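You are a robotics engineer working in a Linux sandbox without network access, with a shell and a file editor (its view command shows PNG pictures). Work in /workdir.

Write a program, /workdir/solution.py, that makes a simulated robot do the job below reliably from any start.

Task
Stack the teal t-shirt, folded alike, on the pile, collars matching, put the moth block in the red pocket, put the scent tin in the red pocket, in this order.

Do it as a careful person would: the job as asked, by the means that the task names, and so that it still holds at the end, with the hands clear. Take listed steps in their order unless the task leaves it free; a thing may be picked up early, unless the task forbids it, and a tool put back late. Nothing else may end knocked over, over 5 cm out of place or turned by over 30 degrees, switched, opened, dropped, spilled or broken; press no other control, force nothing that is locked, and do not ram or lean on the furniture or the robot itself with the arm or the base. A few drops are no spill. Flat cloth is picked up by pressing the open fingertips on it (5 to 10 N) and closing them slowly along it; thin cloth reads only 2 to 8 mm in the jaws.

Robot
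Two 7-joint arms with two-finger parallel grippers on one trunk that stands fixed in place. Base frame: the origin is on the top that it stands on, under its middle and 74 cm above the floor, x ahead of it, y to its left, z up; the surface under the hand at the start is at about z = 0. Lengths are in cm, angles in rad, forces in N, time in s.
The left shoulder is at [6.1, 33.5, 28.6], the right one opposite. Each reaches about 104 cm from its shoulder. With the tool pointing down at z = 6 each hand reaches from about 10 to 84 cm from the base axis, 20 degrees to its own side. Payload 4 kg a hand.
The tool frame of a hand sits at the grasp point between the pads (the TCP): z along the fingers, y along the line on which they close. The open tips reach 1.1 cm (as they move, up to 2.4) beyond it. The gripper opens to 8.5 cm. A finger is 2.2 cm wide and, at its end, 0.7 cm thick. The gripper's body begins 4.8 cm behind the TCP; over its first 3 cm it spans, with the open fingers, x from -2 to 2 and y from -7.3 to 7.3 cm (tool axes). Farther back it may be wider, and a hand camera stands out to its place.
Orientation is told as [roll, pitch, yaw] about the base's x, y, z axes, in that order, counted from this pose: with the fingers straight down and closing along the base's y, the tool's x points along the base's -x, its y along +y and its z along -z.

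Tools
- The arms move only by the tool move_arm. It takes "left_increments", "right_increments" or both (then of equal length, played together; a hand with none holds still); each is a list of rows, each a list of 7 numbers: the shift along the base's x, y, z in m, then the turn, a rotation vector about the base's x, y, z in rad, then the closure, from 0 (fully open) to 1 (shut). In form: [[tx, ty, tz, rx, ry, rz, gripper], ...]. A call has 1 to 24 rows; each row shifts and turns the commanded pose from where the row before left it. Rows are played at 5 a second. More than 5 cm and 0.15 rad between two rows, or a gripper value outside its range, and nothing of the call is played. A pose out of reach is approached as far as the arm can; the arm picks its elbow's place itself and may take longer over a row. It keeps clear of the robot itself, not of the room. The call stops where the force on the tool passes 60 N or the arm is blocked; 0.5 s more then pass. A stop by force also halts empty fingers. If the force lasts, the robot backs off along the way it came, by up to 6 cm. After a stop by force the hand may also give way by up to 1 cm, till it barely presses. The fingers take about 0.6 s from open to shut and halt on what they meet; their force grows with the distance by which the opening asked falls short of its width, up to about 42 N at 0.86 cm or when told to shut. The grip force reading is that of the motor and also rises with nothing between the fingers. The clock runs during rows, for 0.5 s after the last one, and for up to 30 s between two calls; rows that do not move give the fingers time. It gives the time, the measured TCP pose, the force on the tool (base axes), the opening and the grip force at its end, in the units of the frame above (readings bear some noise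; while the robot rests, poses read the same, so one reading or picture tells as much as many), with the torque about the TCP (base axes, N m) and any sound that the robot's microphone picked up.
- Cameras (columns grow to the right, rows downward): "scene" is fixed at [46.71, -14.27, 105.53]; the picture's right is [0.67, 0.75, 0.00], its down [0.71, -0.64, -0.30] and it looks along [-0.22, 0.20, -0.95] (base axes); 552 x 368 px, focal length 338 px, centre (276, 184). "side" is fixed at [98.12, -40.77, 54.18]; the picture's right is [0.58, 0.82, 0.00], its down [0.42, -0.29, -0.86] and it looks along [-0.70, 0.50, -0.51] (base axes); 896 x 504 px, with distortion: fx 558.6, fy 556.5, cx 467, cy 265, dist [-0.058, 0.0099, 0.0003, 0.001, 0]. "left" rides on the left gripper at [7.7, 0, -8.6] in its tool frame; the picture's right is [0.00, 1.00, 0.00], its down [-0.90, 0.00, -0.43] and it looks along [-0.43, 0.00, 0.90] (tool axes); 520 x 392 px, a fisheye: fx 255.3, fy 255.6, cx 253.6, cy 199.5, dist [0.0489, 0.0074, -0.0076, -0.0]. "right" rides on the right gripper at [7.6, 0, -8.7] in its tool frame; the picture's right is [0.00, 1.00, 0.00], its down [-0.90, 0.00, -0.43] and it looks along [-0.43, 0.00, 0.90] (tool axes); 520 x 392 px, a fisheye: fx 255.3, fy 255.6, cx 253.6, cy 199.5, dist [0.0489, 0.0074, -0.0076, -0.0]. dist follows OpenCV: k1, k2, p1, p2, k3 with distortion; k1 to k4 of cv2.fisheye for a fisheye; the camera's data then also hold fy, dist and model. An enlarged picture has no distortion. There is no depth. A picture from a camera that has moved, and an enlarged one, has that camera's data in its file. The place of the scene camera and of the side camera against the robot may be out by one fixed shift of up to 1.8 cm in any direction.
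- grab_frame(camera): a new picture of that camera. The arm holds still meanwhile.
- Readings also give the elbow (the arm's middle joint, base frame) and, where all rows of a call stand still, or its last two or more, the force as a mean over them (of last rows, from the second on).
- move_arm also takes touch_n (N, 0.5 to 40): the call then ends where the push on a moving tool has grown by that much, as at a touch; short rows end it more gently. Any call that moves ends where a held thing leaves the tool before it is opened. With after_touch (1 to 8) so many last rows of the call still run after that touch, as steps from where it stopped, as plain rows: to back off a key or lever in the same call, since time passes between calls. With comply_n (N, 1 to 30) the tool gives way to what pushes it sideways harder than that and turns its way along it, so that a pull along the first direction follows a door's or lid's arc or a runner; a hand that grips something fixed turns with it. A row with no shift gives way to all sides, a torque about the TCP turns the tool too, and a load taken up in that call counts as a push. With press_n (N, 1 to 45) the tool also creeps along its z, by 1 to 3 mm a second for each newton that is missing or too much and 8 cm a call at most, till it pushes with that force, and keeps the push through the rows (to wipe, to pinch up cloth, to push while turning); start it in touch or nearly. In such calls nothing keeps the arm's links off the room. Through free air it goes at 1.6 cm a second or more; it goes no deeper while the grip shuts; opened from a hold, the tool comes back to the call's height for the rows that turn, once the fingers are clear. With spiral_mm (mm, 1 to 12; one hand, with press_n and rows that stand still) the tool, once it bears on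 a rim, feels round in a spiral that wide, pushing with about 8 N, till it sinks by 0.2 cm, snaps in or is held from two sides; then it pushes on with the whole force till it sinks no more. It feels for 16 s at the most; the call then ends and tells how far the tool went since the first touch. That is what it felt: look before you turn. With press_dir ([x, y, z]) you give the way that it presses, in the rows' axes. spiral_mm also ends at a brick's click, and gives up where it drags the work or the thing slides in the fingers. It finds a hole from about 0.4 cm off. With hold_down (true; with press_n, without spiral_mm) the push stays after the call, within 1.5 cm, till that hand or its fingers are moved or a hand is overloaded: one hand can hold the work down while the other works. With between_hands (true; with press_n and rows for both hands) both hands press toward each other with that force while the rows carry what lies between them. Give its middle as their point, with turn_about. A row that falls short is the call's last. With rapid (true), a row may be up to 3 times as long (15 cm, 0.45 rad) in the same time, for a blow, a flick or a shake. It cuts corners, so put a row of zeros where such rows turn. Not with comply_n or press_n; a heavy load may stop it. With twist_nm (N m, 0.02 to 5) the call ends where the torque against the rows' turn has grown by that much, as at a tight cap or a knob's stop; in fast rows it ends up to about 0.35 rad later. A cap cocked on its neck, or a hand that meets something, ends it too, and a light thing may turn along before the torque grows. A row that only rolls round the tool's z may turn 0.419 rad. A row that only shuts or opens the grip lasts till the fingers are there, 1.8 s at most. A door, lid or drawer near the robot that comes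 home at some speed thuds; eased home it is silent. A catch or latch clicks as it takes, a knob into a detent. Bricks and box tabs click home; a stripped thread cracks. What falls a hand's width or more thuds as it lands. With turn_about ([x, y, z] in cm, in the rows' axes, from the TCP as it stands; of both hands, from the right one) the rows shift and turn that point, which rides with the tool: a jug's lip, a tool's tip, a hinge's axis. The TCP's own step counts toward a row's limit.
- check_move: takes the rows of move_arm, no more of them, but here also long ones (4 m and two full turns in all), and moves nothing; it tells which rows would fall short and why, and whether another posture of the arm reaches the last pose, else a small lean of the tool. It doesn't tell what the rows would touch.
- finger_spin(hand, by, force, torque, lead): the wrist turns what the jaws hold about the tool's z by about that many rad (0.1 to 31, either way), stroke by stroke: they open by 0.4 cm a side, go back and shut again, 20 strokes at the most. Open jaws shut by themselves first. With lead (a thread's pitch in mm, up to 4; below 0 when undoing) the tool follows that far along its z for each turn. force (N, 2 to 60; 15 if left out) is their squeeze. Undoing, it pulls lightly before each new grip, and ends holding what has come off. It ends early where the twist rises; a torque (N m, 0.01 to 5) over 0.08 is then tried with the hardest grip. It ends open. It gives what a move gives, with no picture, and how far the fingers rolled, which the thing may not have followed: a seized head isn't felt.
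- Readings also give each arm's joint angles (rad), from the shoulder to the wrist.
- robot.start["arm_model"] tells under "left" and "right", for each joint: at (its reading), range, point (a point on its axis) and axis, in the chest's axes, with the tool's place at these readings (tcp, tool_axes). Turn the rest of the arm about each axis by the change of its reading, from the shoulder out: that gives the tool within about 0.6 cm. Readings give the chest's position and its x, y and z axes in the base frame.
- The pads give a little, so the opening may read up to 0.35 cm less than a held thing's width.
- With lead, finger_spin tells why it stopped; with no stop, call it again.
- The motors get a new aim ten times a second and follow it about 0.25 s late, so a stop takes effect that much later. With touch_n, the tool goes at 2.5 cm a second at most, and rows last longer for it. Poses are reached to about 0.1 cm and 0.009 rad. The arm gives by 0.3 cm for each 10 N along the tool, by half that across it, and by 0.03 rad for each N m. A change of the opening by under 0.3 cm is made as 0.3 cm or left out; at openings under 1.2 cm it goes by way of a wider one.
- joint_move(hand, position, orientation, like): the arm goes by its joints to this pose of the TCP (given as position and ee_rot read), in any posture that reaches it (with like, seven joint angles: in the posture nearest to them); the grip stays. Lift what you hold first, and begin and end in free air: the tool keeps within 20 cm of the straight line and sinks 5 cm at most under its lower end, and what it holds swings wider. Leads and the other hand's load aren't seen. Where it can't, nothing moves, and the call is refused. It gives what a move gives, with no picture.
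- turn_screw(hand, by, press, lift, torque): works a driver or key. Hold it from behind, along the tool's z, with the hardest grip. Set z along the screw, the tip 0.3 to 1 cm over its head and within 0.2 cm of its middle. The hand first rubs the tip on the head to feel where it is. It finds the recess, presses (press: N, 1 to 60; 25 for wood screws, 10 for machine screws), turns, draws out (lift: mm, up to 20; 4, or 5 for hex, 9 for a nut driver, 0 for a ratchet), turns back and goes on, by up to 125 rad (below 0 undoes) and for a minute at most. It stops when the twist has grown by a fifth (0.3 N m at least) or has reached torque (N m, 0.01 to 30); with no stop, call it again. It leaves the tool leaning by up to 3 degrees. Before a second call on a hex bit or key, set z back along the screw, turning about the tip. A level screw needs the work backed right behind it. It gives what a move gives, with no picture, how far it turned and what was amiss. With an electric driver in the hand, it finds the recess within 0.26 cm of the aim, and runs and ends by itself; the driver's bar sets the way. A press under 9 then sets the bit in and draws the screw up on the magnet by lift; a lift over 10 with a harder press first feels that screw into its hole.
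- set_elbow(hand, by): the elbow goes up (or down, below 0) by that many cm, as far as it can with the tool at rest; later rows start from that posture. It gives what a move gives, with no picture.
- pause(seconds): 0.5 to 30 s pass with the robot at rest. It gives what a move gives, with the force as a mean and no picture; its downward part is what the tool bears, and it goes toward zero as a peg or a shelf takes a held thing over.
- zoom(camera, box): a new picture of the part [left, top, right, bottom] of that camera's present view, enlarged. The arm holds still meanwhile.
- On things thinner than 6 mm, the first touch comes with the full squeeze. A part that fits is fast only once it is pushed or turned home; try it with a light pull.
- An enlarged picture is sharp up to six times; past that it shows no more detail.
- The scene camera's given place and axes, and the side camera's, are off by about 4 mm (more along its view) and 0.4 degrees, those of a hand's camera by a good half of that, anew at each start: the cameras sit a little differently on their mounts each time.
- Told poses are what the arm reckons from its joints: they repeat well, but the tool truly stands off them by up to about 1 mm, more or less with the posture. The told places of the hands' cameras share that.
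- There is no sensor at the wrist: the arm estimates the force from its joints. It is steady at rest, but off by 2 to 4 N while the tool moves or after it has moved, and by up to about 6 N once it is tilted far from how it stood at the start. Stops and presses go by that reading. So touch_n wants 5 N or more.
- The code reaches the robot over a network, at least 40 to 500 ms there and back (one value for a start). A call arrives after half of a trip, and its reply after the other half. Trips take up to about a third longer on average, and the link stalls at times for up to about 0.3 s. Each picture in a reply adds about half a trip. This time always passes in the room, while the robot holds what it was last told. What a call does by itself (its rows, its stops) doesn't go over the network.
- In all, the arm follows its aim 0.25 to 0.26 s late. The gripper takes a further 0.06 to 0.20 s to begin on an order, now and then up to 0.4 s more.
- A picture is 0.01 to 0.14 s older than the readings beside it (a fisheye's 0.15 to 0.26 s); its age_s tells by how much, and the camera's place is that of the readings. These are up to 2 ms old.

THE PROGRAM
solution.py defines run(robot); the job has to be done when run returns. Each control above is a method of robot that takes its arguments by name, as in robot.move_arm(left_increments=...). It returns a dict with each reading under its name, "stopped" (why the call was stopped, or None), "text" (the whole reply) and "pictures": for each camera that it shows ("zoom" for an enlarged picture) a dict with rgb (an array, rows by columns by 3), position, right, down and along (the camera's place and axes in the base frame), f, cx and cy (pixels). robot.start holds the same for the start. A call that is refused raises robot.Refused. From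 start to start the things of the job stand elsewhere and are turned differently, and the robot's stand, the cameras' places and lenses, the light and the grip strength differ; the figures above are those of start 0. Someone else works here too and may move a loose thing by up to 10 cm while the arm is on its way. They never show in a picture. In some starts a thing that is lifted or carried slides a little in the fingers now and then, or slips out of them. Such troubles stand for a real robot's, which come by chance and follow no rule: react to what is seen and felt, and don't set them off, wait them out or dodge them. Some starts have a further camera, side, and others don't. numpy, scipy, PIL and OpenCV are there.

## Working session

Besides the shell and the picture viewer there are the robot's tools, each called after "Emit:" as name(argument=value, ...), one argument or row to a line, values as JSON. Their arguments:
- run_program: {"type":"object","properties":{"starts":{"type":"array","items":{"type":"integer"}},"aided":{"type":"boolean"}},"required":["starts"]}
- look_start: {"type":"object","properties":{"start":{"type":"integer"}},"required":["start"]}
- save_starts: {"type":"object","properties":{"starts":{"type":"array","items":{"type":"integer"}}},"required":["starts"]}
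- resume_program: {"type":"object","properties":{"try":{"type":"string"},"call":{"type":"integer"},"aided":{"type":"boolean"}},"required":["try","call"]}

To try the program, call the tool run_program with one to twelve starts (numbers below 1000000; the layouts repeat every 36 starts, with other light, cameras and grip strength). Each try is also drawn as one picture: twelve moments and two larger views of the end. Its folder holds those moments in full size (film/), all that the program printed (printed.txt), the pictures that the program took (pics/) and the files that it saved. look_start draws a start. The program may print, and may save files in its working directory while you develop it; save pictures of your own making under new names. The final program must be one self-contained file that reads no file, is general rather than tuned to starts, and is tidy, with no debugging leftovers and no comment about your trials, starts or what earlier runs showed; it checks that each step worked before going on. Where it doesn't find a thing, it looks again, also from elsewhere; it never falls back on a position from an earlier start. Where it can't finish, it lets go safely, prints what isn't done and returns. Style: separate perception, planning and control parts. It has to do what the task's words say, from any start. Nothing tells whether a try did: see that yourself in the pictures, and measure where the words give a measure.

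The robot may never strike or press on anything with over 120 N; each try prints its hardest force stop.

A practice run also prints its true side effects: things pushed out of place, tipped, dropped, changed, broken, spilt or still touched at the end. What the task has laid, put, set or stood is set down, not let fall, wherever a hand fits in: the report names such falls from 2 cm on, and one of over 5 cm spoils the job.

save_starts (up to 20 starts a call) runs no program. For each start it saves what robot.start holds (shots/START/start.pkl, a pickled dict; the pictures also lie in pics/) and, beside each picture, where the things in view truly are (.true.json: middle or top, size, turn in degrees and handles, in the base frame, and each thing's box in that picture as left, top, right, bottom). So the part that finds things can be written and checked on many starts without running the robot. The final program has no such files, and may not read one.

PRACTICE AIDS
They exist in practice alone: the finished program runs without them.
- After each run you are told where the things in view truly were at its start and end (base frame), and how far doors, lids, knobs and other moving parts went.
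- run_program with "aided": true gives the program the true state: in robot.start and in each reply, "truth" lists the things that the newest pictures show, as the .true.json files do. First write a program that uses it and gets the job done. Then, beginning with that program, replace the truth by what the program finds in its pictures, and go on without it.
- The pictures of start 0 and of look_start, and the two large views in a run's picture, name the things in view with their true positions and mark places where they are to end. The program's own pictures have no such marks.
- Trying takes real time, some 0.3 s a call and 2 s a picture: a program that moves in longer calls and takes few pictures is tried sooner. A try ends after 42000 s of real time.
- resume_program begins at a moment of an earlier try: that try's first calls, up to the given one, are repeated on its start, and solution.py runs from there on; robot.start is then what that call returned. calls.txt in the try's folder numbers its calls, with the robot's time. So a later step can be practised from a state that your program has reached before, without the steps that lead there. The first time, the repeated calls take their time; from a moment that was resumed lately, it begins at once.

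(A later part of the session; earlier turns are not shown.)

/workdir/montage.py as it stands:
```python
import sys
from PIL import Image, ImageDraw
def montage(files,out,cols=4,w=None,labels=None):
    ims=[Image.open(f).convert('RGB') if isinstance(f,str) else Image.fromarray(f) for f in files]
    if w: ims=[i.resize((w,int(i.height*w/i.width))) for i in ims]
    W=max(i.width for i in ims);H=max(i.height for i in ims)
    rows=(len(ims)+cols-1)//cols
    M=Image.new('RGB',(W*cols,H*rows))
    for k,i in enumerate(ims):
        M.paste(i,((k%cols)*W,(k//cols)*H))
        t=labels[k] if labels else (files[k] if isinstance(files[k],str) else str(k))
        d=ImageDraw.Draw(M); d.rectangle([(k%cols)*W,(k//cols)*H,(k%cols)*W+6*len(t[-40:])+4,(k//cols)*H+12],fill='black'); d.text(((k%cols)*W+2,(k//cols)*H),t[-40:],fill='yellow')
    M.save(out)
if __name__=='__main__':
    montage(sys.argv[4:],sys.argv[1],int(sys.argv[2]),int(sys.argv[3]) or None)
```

View /workdir/tmp/m.png

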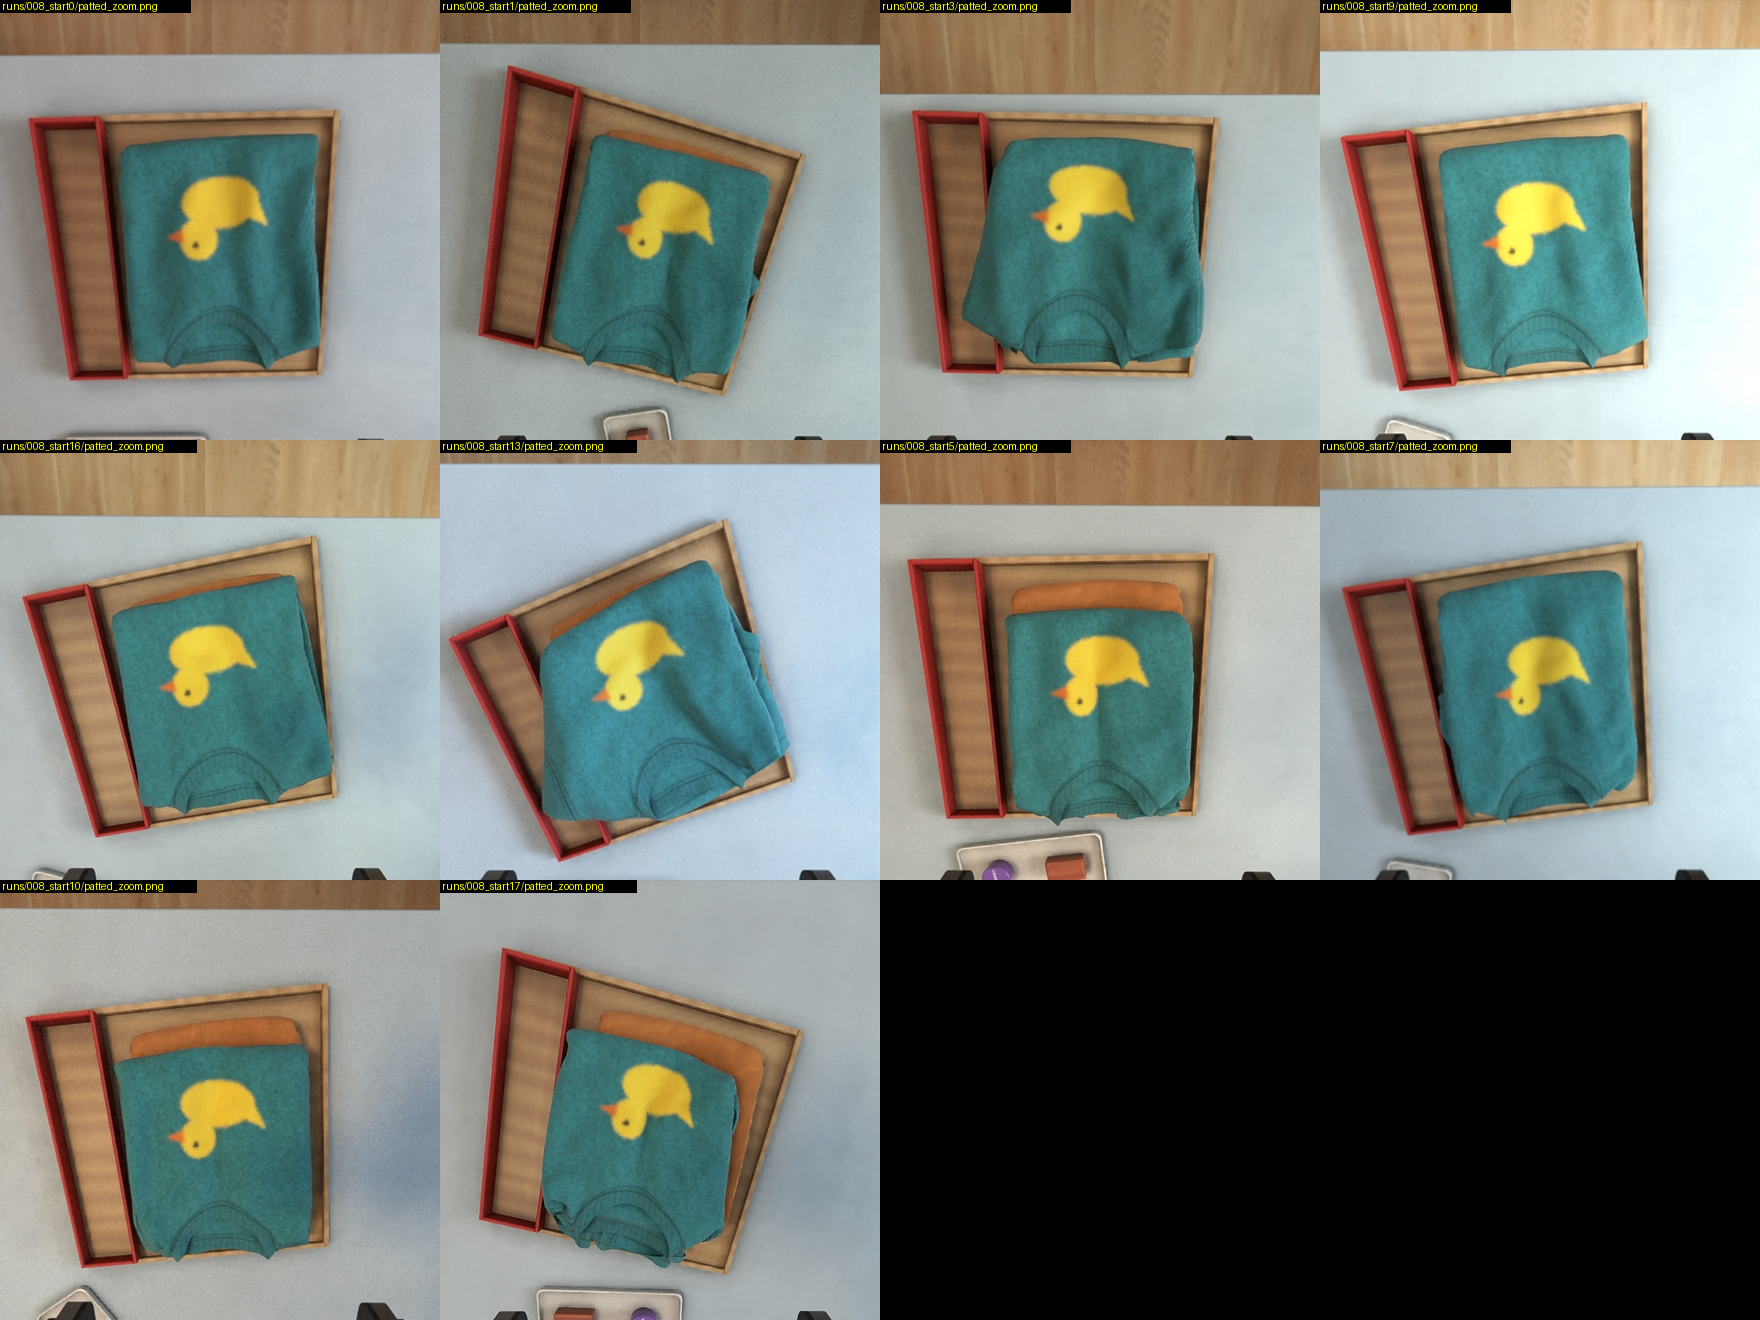

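View /workdir/tmp/m1.png

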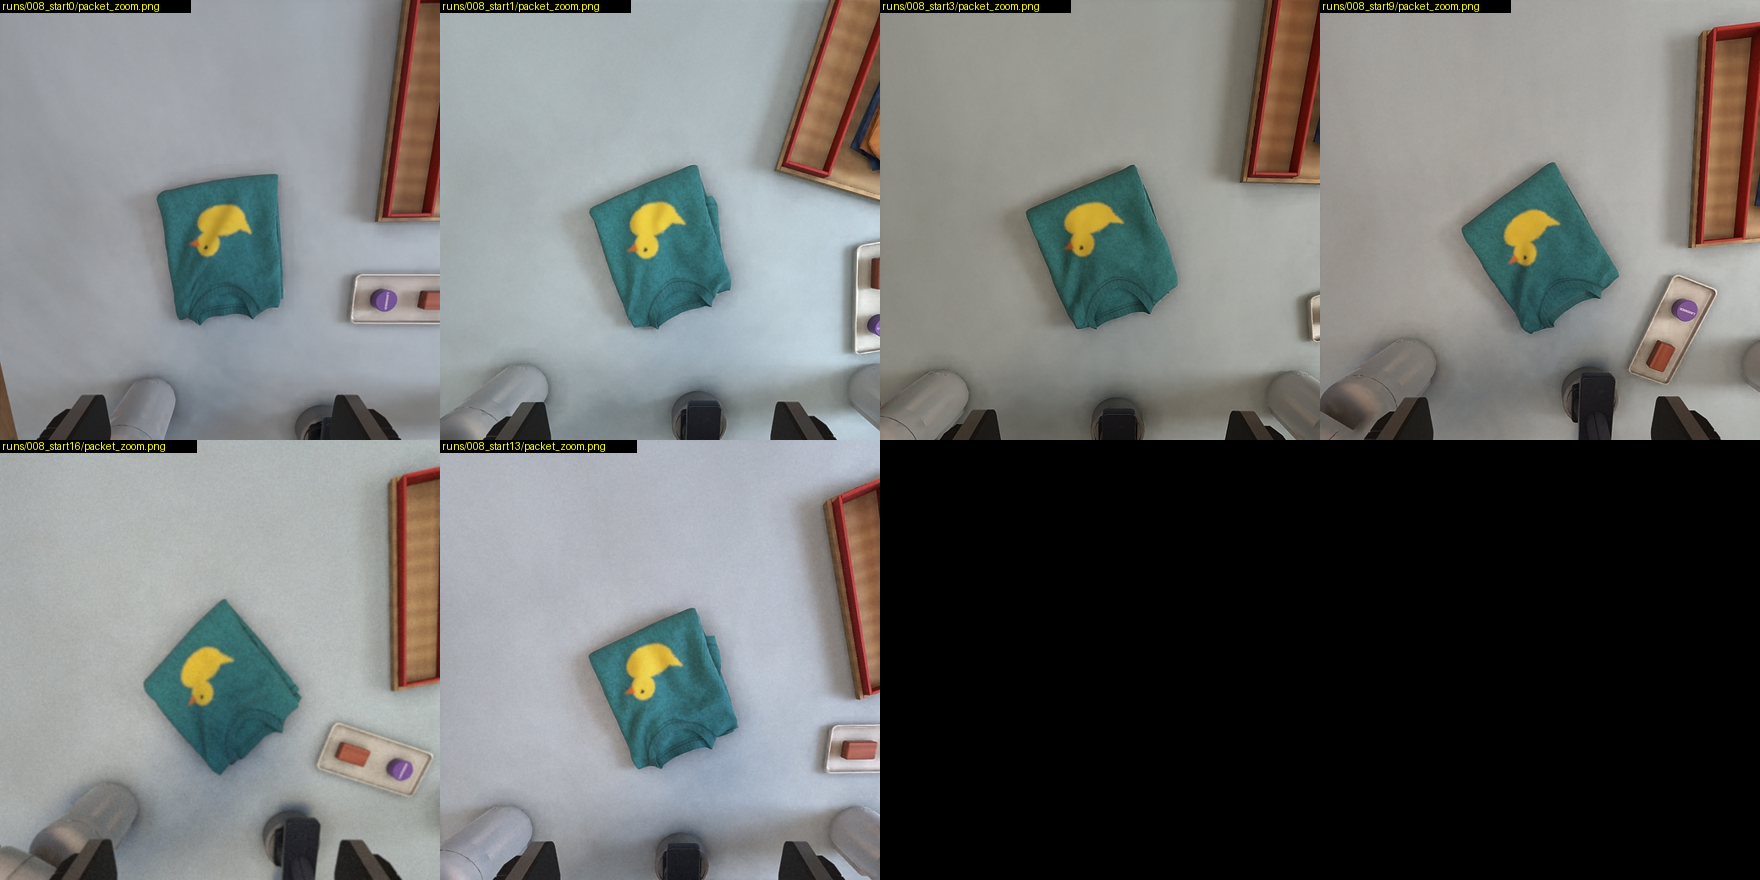

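```bash
cd /workdir; for s in 0 1 9 16 3 13; do echo == $s; grep -E "pinch<take_cloth<transfer|carry<transfer|release<transfer" runs/008_start$s/log.txt | sed -E 's/ q \[[^]]*\]//g; s/real [0-9]+ sim//' | cut -c1-220; done; python3 montage.py tmp/m.png 3 600 $(for s in 3 13 9 16; do for k in hanging turning laid; do echo runs/008_start$s/${k}_side.png; done; done)
```

```text
== 0
#100 [2729s] pinch<take_cloth<transfer move_arm  1.3   | l [41.5 28.5 3.7] w 4.03 g 0.1 F [-0.8 -0.5 0.1] | r [44.0 13.2 3.5] w 4.0 g 0.4 F [-0.9 -0.5 1.2]
#101 [2825s] pinch<take_cloth<transfer move_arm  2.4   | l [39.9 28.0 3.2] w 0.63 g 33.5 F [1.6 -2.0 5.9] | r [42.5 13.1 3.2] w 0.59 g 31.1 F [2.1 0.4 5.6]
#102 [2886s] carry<transfer move_arm  1.1   | l [38.2 28.1 7.0] w 0.63 g 32.5 F [-0.3 -1.8 -0.4] | r [40.8 12.5 6.9] w 0.55 g 29.8 F [-0.8 1.6 0.2]
#103 [3259s] carry<transfer move_arm  5.2   | l [37.3 -15.5 28.6] w 0.63 g 33.3 F [0.1 -2.1 -0.7] | r [38.4 -31.2 28.8] w 0.55 g 29.8 F [0.2 1.7 -0.8]
#106 [3407s] carry<transfer move_arm  2.9   | l [45.1 -15.5 22.2] w 0.63 g 33.0 F [-1.2 -1.6 0.0] | r [46.3 -31.1 22.4] w 0.55 g 30.1 F [0.3 2.5 0.3]
#108 [3662s] carry<transfer move_arm  3.3   | l [59.9 -15.1 8.9] w 0.63 g 33.0 F [-0.7 -1.7 -0.3] | r [61.1 -30.7 9.1] w 0.55 g 30.4 F [0.1 1.6 0.1]
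#110 [3735s] release<transfer move_arm  2.9   | l [64.4 -15.0 15.8] w 5.03 g 0.0 F [-1.1 -0.1 0.1] | r [65.7 -30.6 16.0] w 5.0 g 0.1 F [0.7 -0.3 0.0]
== 1
#100 [2931s] pinch<take_cloth<transfer move_arm  1.6   | l [36.0 17.3 3.7] w 4.8 g 0.6 F [0.7 1.1 0.5] | r [41.5 3.6 3.4] w 4.8 g 0.1 F [-0.7 -1.0 2.5]
#101 [3202s] pinch<take_cloth<transfer move_arm  2.9   | l [34.2 16.4 3.2] w 0.64 g 17.5 F [2.4 1.1 5.3] | r [39.7 3.2 3.2] w 0.67 g 15.6 F [4.2 2.9 6.2]
#102 [3290s] carry<transfer move_arm  1.7   | l [32.6 16.3 7.0] w 0.61 g 17.2 F [1.0 0.1 -0.3] | r [38.1 2.3 7.0] w 0.64 g 14.4 F [0.3 0.9 -1.3]
#103 [3493s] carry<transfer move_arm  4.2   | l [38.0 -20.2 28.5] w 0.61 g 17.1 F [-0.1 0.4 0.1] | r [35.9 -35.0 28.7] w 0.64 g 14.0 F [1.4 0.1 0.5]
#106 [3641s] carry<transfer move_arm  3.1   | l [45.7 -22.2 22.0] w 0.61 g 17.0 F [-0.2 -1.0 0.0] | r [43.7 -37.0 22.2] w 0.64 g 13.1 F [0.1 0.1 0.9]
#108 [3779s] carry<transfer move_arm  2.7   | l [59.9 -25.3 8.7] w 0.61 g 16.8 F [0.0 -0.4 -0.9] | r [57.7 -40.6 9.2] w 0.64 g 13.7 F [-0.5 2.5 0.7]
#110 [3858s] release<transfer move_arm  3.0   | l [64.0 -26.2 15.5] w 4.96 g 0.0 F [1.4 0.2 -1.1] | r [62.1 -41.8 16.0] w 4.99 g 0.0 F [0.5 0.3 1.5]
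== 9
#97 [2867s] pinch<take_cloth<transfer move_arm  2.1   | l [29.0 19.9 3.5] w 4.79 g 0.2 F [0.8 0.2 1.2] | r [37.0 7.5 3.6] w 4.82 g 0.1 F [0.5 0.9 2.9]
#98 [3071s] pinch<take_cloth<transfer move_arm  3.1   | l [27.4 18.6 3.2] w 0.72 g 21.1 F [2.3 0.9 5.0] | r [35.4 6.5 3.3] w 0.65 g 20.6 F [1.5 0.1 6.9]
#99 [3185s] carry<transfer move_arm  1.2   | l [25.9 18.0 7.3] w 0.68 g 19.3 F [2.5 -1.3 -1.7] | r [34.0 5.3 7.1] w 0.65 g 20.6 F [-1.2 1.6 0.6]
#100 [3399s] carry<transfer move_arm  4.3   | l [27.0 -26.7 27.8] w 0.65 g 18.1 F [0.0 -1.2 -1.4] | r [28.6 -42.6 28.1] w 0.61 g 19.8 F [0.7 0.7 1.5]
#103 [3577s] carry<transfer move_arm  3.0   | l [35.2 -25.9 21.6] w 0.65 g 18.1 F [1.1 -0.2 0.6] | r [36.6 -41.7 21.8] w 0.61 g 20.3 F [-1.2 3.9 1.9]
#105 [3738s] carry<transfer move_arm  3.0   | l [49.0 -24.6 9.3] w 0.65 g 17.9 F [-0.5 0.2 0.4] | r [50.4 -40.4 9.5] w 0.61 g 20.0 F [0.1 2.5 2.1]
#107 [3832s] release<transfer move_arm  2.8   | l [54.4 -24.0 16.4] w 5.04 g 0.1 F [1.1 1.4 0.4] | r [55.8 -40.0 16.5] w 5.0 g 0.2 F [-0.6 2.2 -0.1]
== 16
#97 [2841s] pinch<take_cloth<transfer move_arm  1.8   | l [27.6 24.1 3.5] w 4.04 g 0.4 F [-3.7 19.3 -1.7] | r [38.1 13.2 3.6] w 4.04 g 0.0 F [5.2 -19.6 6.5]
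#98 [3013s] pinch<take_cloth<transfer move_arm  2.5   | l [26.4 22.9 3.1] w 0.76 g 12.6 F [-2.9 19.2 6.9] | r [36.8 12.1 3.4] w 0.76 g 13.3 F [7.3 -17.4 7.5]
#99 [3179s] carry<transfer move_arm  1.7   | l [25.2 22.1 7.2] w 0.68 g 11.7 F [-4.3 19.5 2.9] | r [35.8 10.8 7.0] w 0.72 g 12.1 F [7.2 -20.6 -0.5]
#100 [3412s] carry<transfer move_arm  5.2   | l [28.2 -26.1 27.8] w 0.68 g 11.2 F [1.4 -0.7 -1.1] | r [31.2 -40.3 28.1] w 0.68 g 11.3 F [0.6 1.9 -0.1]
#103 [3565s] carry<transfer move_arm  2.5   | l [35.8 -24.0 21.0] w 0.68 g 11.0 F [0.8 -3.6 0.7] | r [39.5 -39.9 21.3] w 0.68 g 12.0 F [-0.5 2.5 3.5]
#105 [3696s] carry<transfer move_arm  2.8   | l [49.1 -21.6 9.0] w 0.68 g 10.9 F [0.7 -3.4 1.4] | r [52.8 -37.7 9.1] w 0.68 g 11.3 F [0.1 2.0 2.2]
#107 [3793s] release<transfer move_arm  3.1   | l [53.6 -20.8 16.0] w 5.04 g 0.1 F [1.9 -1.3 0.9] | r [57.3 -37.0 16.0] w 4.96 g 0.0 F [1.2 -0.7 0.1]
== 3
#100 [2711s] pinch<take_cloth<transfer move_arm  1.2   | l [37.5 13.2 3.7] w 4.0 g 0.1 F [0.4 0.5 2.1] | r [42.8 -0.7 3.4] w 4.03 g 0.1 F [-1.8 0.0 1.3]
#101 [2809s] pinch<take_cloth<transfer move_arm  2.4   | l [36.1 12.3 3.4] w 0.29 g 13.1 F [1.1 -0.4 5.4] | r [41.4 -1.3 3.2] w 0.58 g 19.6 F [-0.4 -0.3 6.9]
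#102 [2901s] carry<transfer move_arm  1.7   | l [34.6 12.0 7.0] w 0.25 g 12.1 F [0.0 -1.2 2.3] | r [40.0 -2.2 7.1] w 0.5 g 18.9 F [-1.2 -0.9 0.5]
#103 [3197s] carry<transfer move_arm  4.3   | l [40.9 -29.3 29.6] w 0.25 g 11.8 F [-0.6 -1.0 1.4] | r [40.3 -44.5 29.8] w 0.5 g 18.8 F [-0.2 0.3 -0.2]
#106 [3283s] carry<transfer move_arm  2.1   | l [49.0 -29.5 23.2] w 0.25 g 11.5 F [1.2 0.1 2.7] | r [48.3 -44.6 23.4] w 0.5 g 19.5 F [-0.8 -0.8 0.3]
#108 [3410s] carry<transfer move_arm  2.6   | l [64.7 -29.1 8.5] w 0.25 g 12.2 F [-1.2 -0.8 3.3] | r [64.1 -44.9 9.2] w 0.5 g 18.8 F [-1.9 0.9 0.6]
#110 [3528s] release<transfer move_arm  2.3   | l [67.5 -29.1 15.2] w 5.0 g 0.0 F [1.0 -2.4 2.5] | r [67.1 -45.1 16.3] w 5.04 g 0.2 F [-1.2 -0.4 0.0]
== 13
#97 [2941s] pinch<take_cloth<transfer move_arm  2.6   | l [36.5 14.0 3.8] w 3.96 g 0.0 F [0.5 -1.3 1.5] | r [42.0 0.5 3.6] w 4.0 g 0.0 F [0.5 -0.5 1.3]
#98 [3163s] pinch<take_cloth<transfer move_arm  2.7   | l [35.1 13.2 3.3] w 0.78 g 3.6 F [1.9 -1.1 5.8] | r [40.5 -0.0 3.3] w 0.52 g 23.7 F [2.1 -0.2 5.7]
#99 [3282s] carry<transfer move_arm  1.8   | l [33.5 13.0 7.0] w 0.15 g 23.7 F [0.7 -0.4 0.4] | r [39.0 -1.0 7.0] w 0.48 g 22.9 F [0.4 0.0 0.1]
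#100 [3595s] carry<transfer move_arm  6.5   | l [33.1 -38.4 28.7] w 0.15 g 23.6 F [0.5 -0.9 0.8] | r [38.8 -52.1 28.9] w 0.48 g 23.0 F [0.5 -1.0 0.4]
#103 [3733s] carry<transfer move_arm  4.2   | l [40.6 -35.8 22.2] w 0.15 g 23.7 F [-0.7 0.1 0.4] | r [46.3 -49.7 22.4] w 0.48 g 23.4 F [0.8 -1.4 1.5]
#105 [3871s] carry<transfer move_arm  3.2   | l [54.3 -30.6 8.4] w 0.15 g 23.6 F [-1.2 -0.3 -0.2] | r [60.1 -44.4 8.6] w 0.52 g 23.0 F [-1.7 -0.5 1.8]
#107 [3983s] release<transfer move_arm  3.6   | l [57.0 -29.6 15.4] w 5.0 g 0.0 F [0.4 -0.7 -1.5] | r [62.8 -43.4 15.5] w 4.96 g 0.0 F [0.7 -0.9 1.8]
```

```bash
cd /workdir; for s in 11 18; do echo == $s; grep -A14 "HOOK strip" runs/008_start$s/log.txt | sed -E 's/real [0-9]+ sim//' | grep -v grab_frame | cut -c1-300; done;  for s in 0 1 9 16 3 13; do echo == $s; grep -E "pinch<take_cloth<double|carry<double" runs/008_start$s/log.txt | sed -E 's/ q \[[^]]*\]//g; s/real [0-9]+ sim//' | cut -c1-220; done
```

```text
== 11
HOOK strip
#73 [2268s] _zoom<_hook<double zoom real 2 {'camera': 'left', 'box': [145, 0, 405, 249]} {'teal t-shirt': {'centre': [44.9, 6.6, 0.9], 'corners': [[20.9, 9.4, 0.3], [23.8, -5.1, 0.3], [65.1, 2.2, 0.9], [62.3, 18.2, 0.4]], 'top_z': 5.1, 'own_corners': [[23.5, 0.1, 1.4], [23.0, 5.1, 1.8], [51.1, 12.0,
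#74 [2287s] swing<take_cloth<double joint_move  8.2   | l [61.7 17.7 16.4] w 8.48 g 0.1 F [1.0 -0.6 -0.5] q [0.3 0.7 0.1 1.2 -0.0 1.2 -2.6]
#75 [2309s] swing<take_cloth<double joint_move  8.2   | r [64.4 3.3 16.4] w 5.04 g 0.0 F [0.4 -1.2 1.4] q [0.7 1.1 0.5 0.6 -0.4 1.5 -2.4]
#76 [2313s] take_cloth<double move_arm  1.3   | l [61.6 17.8 8.4] w 3.72 g 0.0 F [1.0 -1.2 0.2] q [0.3 0.8 0.1 1.3 -0.1 1.0 -2.6] | r [64.4 3.4 8.4] w 3.72 g 0.2 F [-0.3 -1.1 1.0] q [0.7 1.2 0.5 0.7 -0.5 1.4 -2.3]
#79 [2329s] pinch<take_cloth<double move_arm  1.6   | l [61.6 17.7 3.5] w 3.72 g 0.0 F [0.4 0.3 -0.5] q [0.3 0.9 0.0 1.3 -0.0 0.9 -2.6] | r [64.4 3.2 3.5] w 3.72 g 0.0 F [-1.7 -1.4 0.2] q [0.7 1.2 0.5 0.7 -0.5 1.3 -2.3]
#80 [2425s] pinch<take_cloth<double move_arm  3.0   | l [60.8 16.6 2.8] w 0.23 g 27.0 F [1.9 -0.1 5.9] q [0.3 0.9 0.0 1.4 -0.1 0.8 -2.6] | r [63.1 3.8 2.8] w 0.13 g 21.8 F [0.9 -1.0 5.7] q [0.7 1.2 0.5 0.8 -0.5 1.2 -2.3]
#81 [2468s] carry<double move_arm  1.2   | l [58.4 16.9 7.8] w 0.23 g 26.6 F [-0.1 1.1 0.9] q [0.1 0.8 -0.1 1.5 -0.1 0.8 -2.3] | r [61.2 2.7 8.0] w 0.13 g 20.5 F [-0.1 -0.7 0.9] q [0.7 1.0 0.4 1.0 -0.5 1.2 -2.0]
#82 [2612s] carry<double move_arm  4.2 STOP stopped in row 16 (right hand): the held thing left the tool; the commanded pose is now the measured one  | l [19.7 9.6 3.8] w 0.23 g 26.9 F [1.6 0.9 0.3] q [1.0 0.5 0.0 2.5 -0.0 0.1 -2.2] | r [23.0 -6.1 3.7] w 0.0 g 13.3 F [0.8 -0.4 -0.7] q [0.5 0.6 -0.6 
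    ! stopped in row 16 (right hand): the held thing left the tool; the commanded pose is now the measured one
#83 joint_move ['swing', 'park', 'trail_out'] REFUSED it found no way there; nothing moved
#84 [3092s] swing<park<trail_out move_arm  10.8   | r [32.8 -56.0 38.3] w 8.48 g 0.2 F [-0.1 0.4 0.1] q [-1.5 1.0 -2.3 1.6 0.9 2.0 -0.5]
== 18
HOOK strip
#73 [2035s] _zoom<_hook<double zoom real 1 {'camera': 'left', 'box': [143, 0, 403, 246]} {'teal t-shirt': {'centre': [44.9, 7.0, 0.8], 'corners': [[21.2, 7.9, 1.0], [26.1, -8.3, 0.9], [65.3, 5.1, 0.8], [60.9, 20.8, 0.4]], 'top_z': 4.6, 'own_corners': [[24.1, -2.4, 1.5], [23.9, 1.5, 2.0], [53.4, 10.3
#74 [2055s] swing<take_cloth<double joint_move  7.2   | l [60.6 19.3 16.4] w 8.51 g 0.0 F [-0.2 0.2 -0.5] q [0.3 0.7 0.1 1.3 -0.0 1.1 -2.7]
#75 [2079s] swing<take_cloth<double joint_move  7.8   | r [64.2 6.1 16.4] w 5.0 g 0.0 F [0.4 -2.4 0.5] q [0.7 1.1 0.5 0.6 -0.4 1.5 -2.3]
#76 [2083s] take_cloth<double move_arm  1.3   | l [60.5 19.3 8.4] w 4.0 g 0.1 F [0.7 -0.6 0.9] q [0.3 0.8 0.1 1.4 -0.1 1.0 -2.7] | r [64.3 6.2 8.4] w 4.0 g 0.1 F [-0.8 -1.2 -0.3] q [0.7 1.2 0.5 0.5 -0.4 1.4 -2.3]
#79 [2098s] pinch<take_cloth<double move_arm  1.3   | l [60.6 19.3 3.6] w 4.0 g 0.1 F [0.6 -1.4 -0.6] q [0.3 0.9 0.0 1.4 -0.1 0.9 -2.7] | r [64.2 6.2 3.5] w 4.0 g 0.1 F [0.6 -0.8 0.8] q [0.7 1.3 0.5 0.6 -0.4 1.4 -2.3]
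#80 [2205s] pinch<take_cloth<double move_arm  2.3   | l [59.8 18.0 2.8] w 0.36 g 20.0 F [0.4 1.3 7.2] q [0.3 0.9 0.1 1.4 -0.1 0.8 -2.7] | r [62.8 6.6 2.8] w 0.16 g 20.9 F [2.6 -1.3 4.6] q [0.7 1.2 0.4 0.7 -0.4 1.3 -2.3]
#81 [2285s] carry<double move_arm  1.1   | l [57.2 17.9 7.9] w 0.32 g 19.9 F [0.6 0.5 -0.5] q [0.1 0.7 -0.1 1.6 -0.1 0.7 -2.4] | r [61.0 5.3 7.9] w 0.16 g 20.8 F [0.1 -0.6 -0.3] q [0.7 1.0 0.3 0.9 -0.5 1.2 -2.0]
#82 [2477s] carry<double move_arm  4.4   | l [18.8 5.4 3.7] w 0.36 g 19.8 F [1.5 -1.3 0.4] q [1.1 0.5 -0.1 2.5 -0.3 -0.1 -2.2] | r [24.6 -8.5 3.7] w 0.0 g 13.1 F [-0.2 -0.9 0.2] q [0.3 0.6 -0.5 2.5 -1.2 -0.1 -0.1]
#83 joint_move ['swing', 'park', 'trail_out'] REFUSED it found no way there; nothing moved
#84 [2634s] swing<park<trail_out move_arm  4.1   | r [32.8 -55.8 38.4] w 8.51 g 0.1 F [-1.7 0.1 1.1] q [0.1 0.0 0.9 1.6 -0.1 1.4 0.8]
#85 [2785s] carry<trail_out<put_shirt_down move_arm  5.5   | l [39.7 -4.4 52.6] w 0.32 g 20.1 F [0.1 0.3 -1.3] q [1.0 0.4 0.5 0.7 -0.3 1.9 0.1]
== 0
#79 [2202s] pinch<take_cloth<double move_arm  1.5   | l [65.8 28.8 3.6] w 4.03 g 0.1 F [-0.3 0.2 -0.8] | r [66.1 14.0 3.7] w 4.0 g 0.0 F [0.9 1.0 -0.3]
#80 [2316s] pinch<take_cloth<double move_arm  2.4   | l [64.7 27.7 2.8] w 0.3 g 41.5 F [0.3 1.3 4.4] | r [65.0 15.0 2.9] w 0.22 g 35.8 F [2.5 -1.3 6.8]
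#81 [2377s] carry<double move_arm  1.8   | l [62.4 28.2 7.8] w 0.3 g 41.8 F [-1.1 -0.7 -0.5] | r [63.0 14.3 7.6] w 0.22 g 35.4 F [0.6 -0.1 -0.6]
#82 [2527s] carry<double move_arm  4.0   | l [23.6 25.4 3.8] w 0.22 g 41.6 F [0.9 -0.6 2.2] | r [24.4 9.9 3.6] w 0.22 g 35.6 F [2.0 -0.4 2.1]
== 1
#79 [2379s] pinch<take_cloth<double move_arm  1.7   | l [59.4 22.5 3.5] w 4.03 g 0.1 F [0.0 1.2 -0.6] | r [63.1 8.1 3.3] w 4.0 g 0.1 F [-1.1 0.6 -0.3]
#80 [2462s] pinch<take_cloth<double move_arm  2.4   | l [58.5 21.2 2.8] w 0.35 g 21.7 F [0.8 2.1 6.5] | r [61.6 8.6 2.8] w 0.26 g 27.2 F [2.5 1.2 4.8]
#81 [2530s] carry<double move_arm  1.8   | l [56.2 21.3 7.9] w 0.32 g 21.3 F [1.1 1.2 -0.4] | r [59.9 7.3 7.9] w 0.26 g 26.4 F [-0.1 1.3 -1.1]
#82 [2693s] carry<double move_arm  4.7   | l [19.3 10.9 3.9] w 0.32 g 34.8 F [-0.8 -0.5 0.5] | r [24.1 -4.2 3.7] w 0.26 g 25.9 F [-1.5 0.8 2.8]
== 9
#75 [2354s] pinch<take_cloth<double move_arm  2.2   | l [51.5 30.8 3.6] w 4.03 g 0.0 F [1.2 -1.0 0.3] | r [58.0 17.5 3.5] w 4.0 g 0.2 F [-0.8 -0.1 0.1]
#76 [2453s] pinch<take_cloth<double move_arm  3.1   | l [50.9 29.5 2.8] w 0.32 g 32.4 F [2.6 2.7 7.3] | r [56.4 17.8 3.0] w 0.25 g 35.4 F [3.4 1.4 6.6]
#77 [2505s] carry<double move_arm  1.3   | l [48.6 29.0 8.0] w 0.32 g 32.3 F [1.4 0.4 0.6] | r [54.8 16.2 8.0] w 0.25 g 35.4 F [1.2 1.7 0.2]
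#78 [2685s] carry<double move_arm  4.6   | l [13.7 10.0 3.7] w 0.32 g 31.8 F [2.0 0.3 1.2] | r [21.9 -3.4 3.7] w 0.25 g 35.6 F [0.7 0.8 4.7]
== 16
#75 [2282s] pinch<take_cloth<double move_arm  1.6   | l [47.1 38.8 3.5] w 4.04 g 0.1 F [-0.1 -0.5 0.8] | r [56.3 26.5 4.2] w 4.0 g 0.1 F [-1.2 -0.1 3.6]
#76 [2359s] pinch<take_cloth<double move_arm  2.4   | l [46.7 37.1 2.8] w 0.32 g 18.0 F [1.4 1.1 4.6] | r [54.4 26.6 3.1] w 0.24 g 18.9 F [1.9 0.3 6.4]
#77 [2425s] carry<double move_arm  1.3   | l [44.6 36.3 8.1] w 0.32 g 17.7 F [1.3 -2.1 1.0] | r [53.3 24.9 7.8] w 0.24 g 18.7 F [-1.0 -0.1 3.3]
#78 [2666s] carry<double move_arm  4.6   | l [14.8 11.8 3.8] w 0.32 g 18.1 F [0.3 0.7 1.7] | r [24.4 0.1 3.7] w 0.24 g 18.9 F [-0.3 0.3 3.8]
== 3
#79 [2230s] pinch<take_cloth<double move_arm  1.3   | l [62.4 17.2 3.6] w 4.0 g 0.0 F [0.5 0.7 1.1] | r [65.2 2.4 3.4] w 3.96 g 0.1 F [-0.9 -1.9 2.0]
#80 [2304s] pinch<take_cloth<double move_arm  2.4   | l [61.5 15.8 2.7] w 0.25 g 26.8 F [1.0 1.6 7.4] | r [63.6 2.9 2.8] w 0.25 g 19.1 F [0.7 -2.0 5.1]
#81 [2375s] carry<double move_arm  1.9   | l [59.0 16.0 7.9] w 0.25 g 26.9 F [-0.3 -1.8 1.1] | r [61.9 1.7 8.1] w 0.25 g 18.5 F [-0.7 0.0 0.5]
#82 [2533s] carry<double move_arm  4.4   | l [20.6 5.3 3.8] w 0.25 g 25.8 F [1.3 -0.6 3.2] | r [27.0 -9.8 3.6] w 0.25 g 18.5 F [-1.1 -0.5 1.1]
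== 13
#76 [2356s] pinch<take_cloth<double move_arm  2.7   | l [60.8 19.2 3.6] w 4.29 g 0.0 F [1.1 -0.9 0.7] | r [63.9 4.9 3.5] w 4.29 g 0.0 F [0.9 -1.0 -0.3]
#77 [2441s] pinch<take_cloth<double move_arm  2.7   | l [59.8 17.8 2.8] w 0.33 g 22.7 F [2.4 0.8 5.9] | r [62.4 5.4 2.7] w 0.18 g 25.6 F [3.4 -0.8 6.2]
#78 [2507s] carry<double move_arm  1.6   | l [57.3 17.8 8.0] w 0.33 g 22.5 F [0.7 -0.8 0.3] | r [60.6 4.2 7.8] w 0.18 g 25.5 F [0.7 -1.2 0.0]
#79 [2688s] carry<double move_arm  5.0   | l [19.3 6.5 3.7] w 0.33 g 22.6 F [0.6 -0.5 1.1] | r [25.5 -8.2 3.8] w 0.18 g 25.6 F [1.6 0.2 0.7]
```

```bash
cd /workdir; python3 - <<'EOF'
from PIL import Image, ImageDraw
ss=[0,1,3,9,16,13,11,18,5,7,10,17]
W=Image.new('RGB',(6*320,2*480))
for i,s in enumerate(ss):
    im=Image.open(f'runs/008_start{s}/strip_zoom.png'); w,h=im.size
    im=im.crop((int(w*.22),int(h*.08),int(w*.78),int(h*.92))).resize((320,480),Image.LANCZOS)
    im=im.point(lambda v:min(255,int(v*1.35)))
    ImageDraw.Draw(im).text((3,3),str(s),fill='black'); W.paste(im,(i%6*320,i//6*480))
W.save('tmp/m2.png')
EOF
```

```text
(no output)
```

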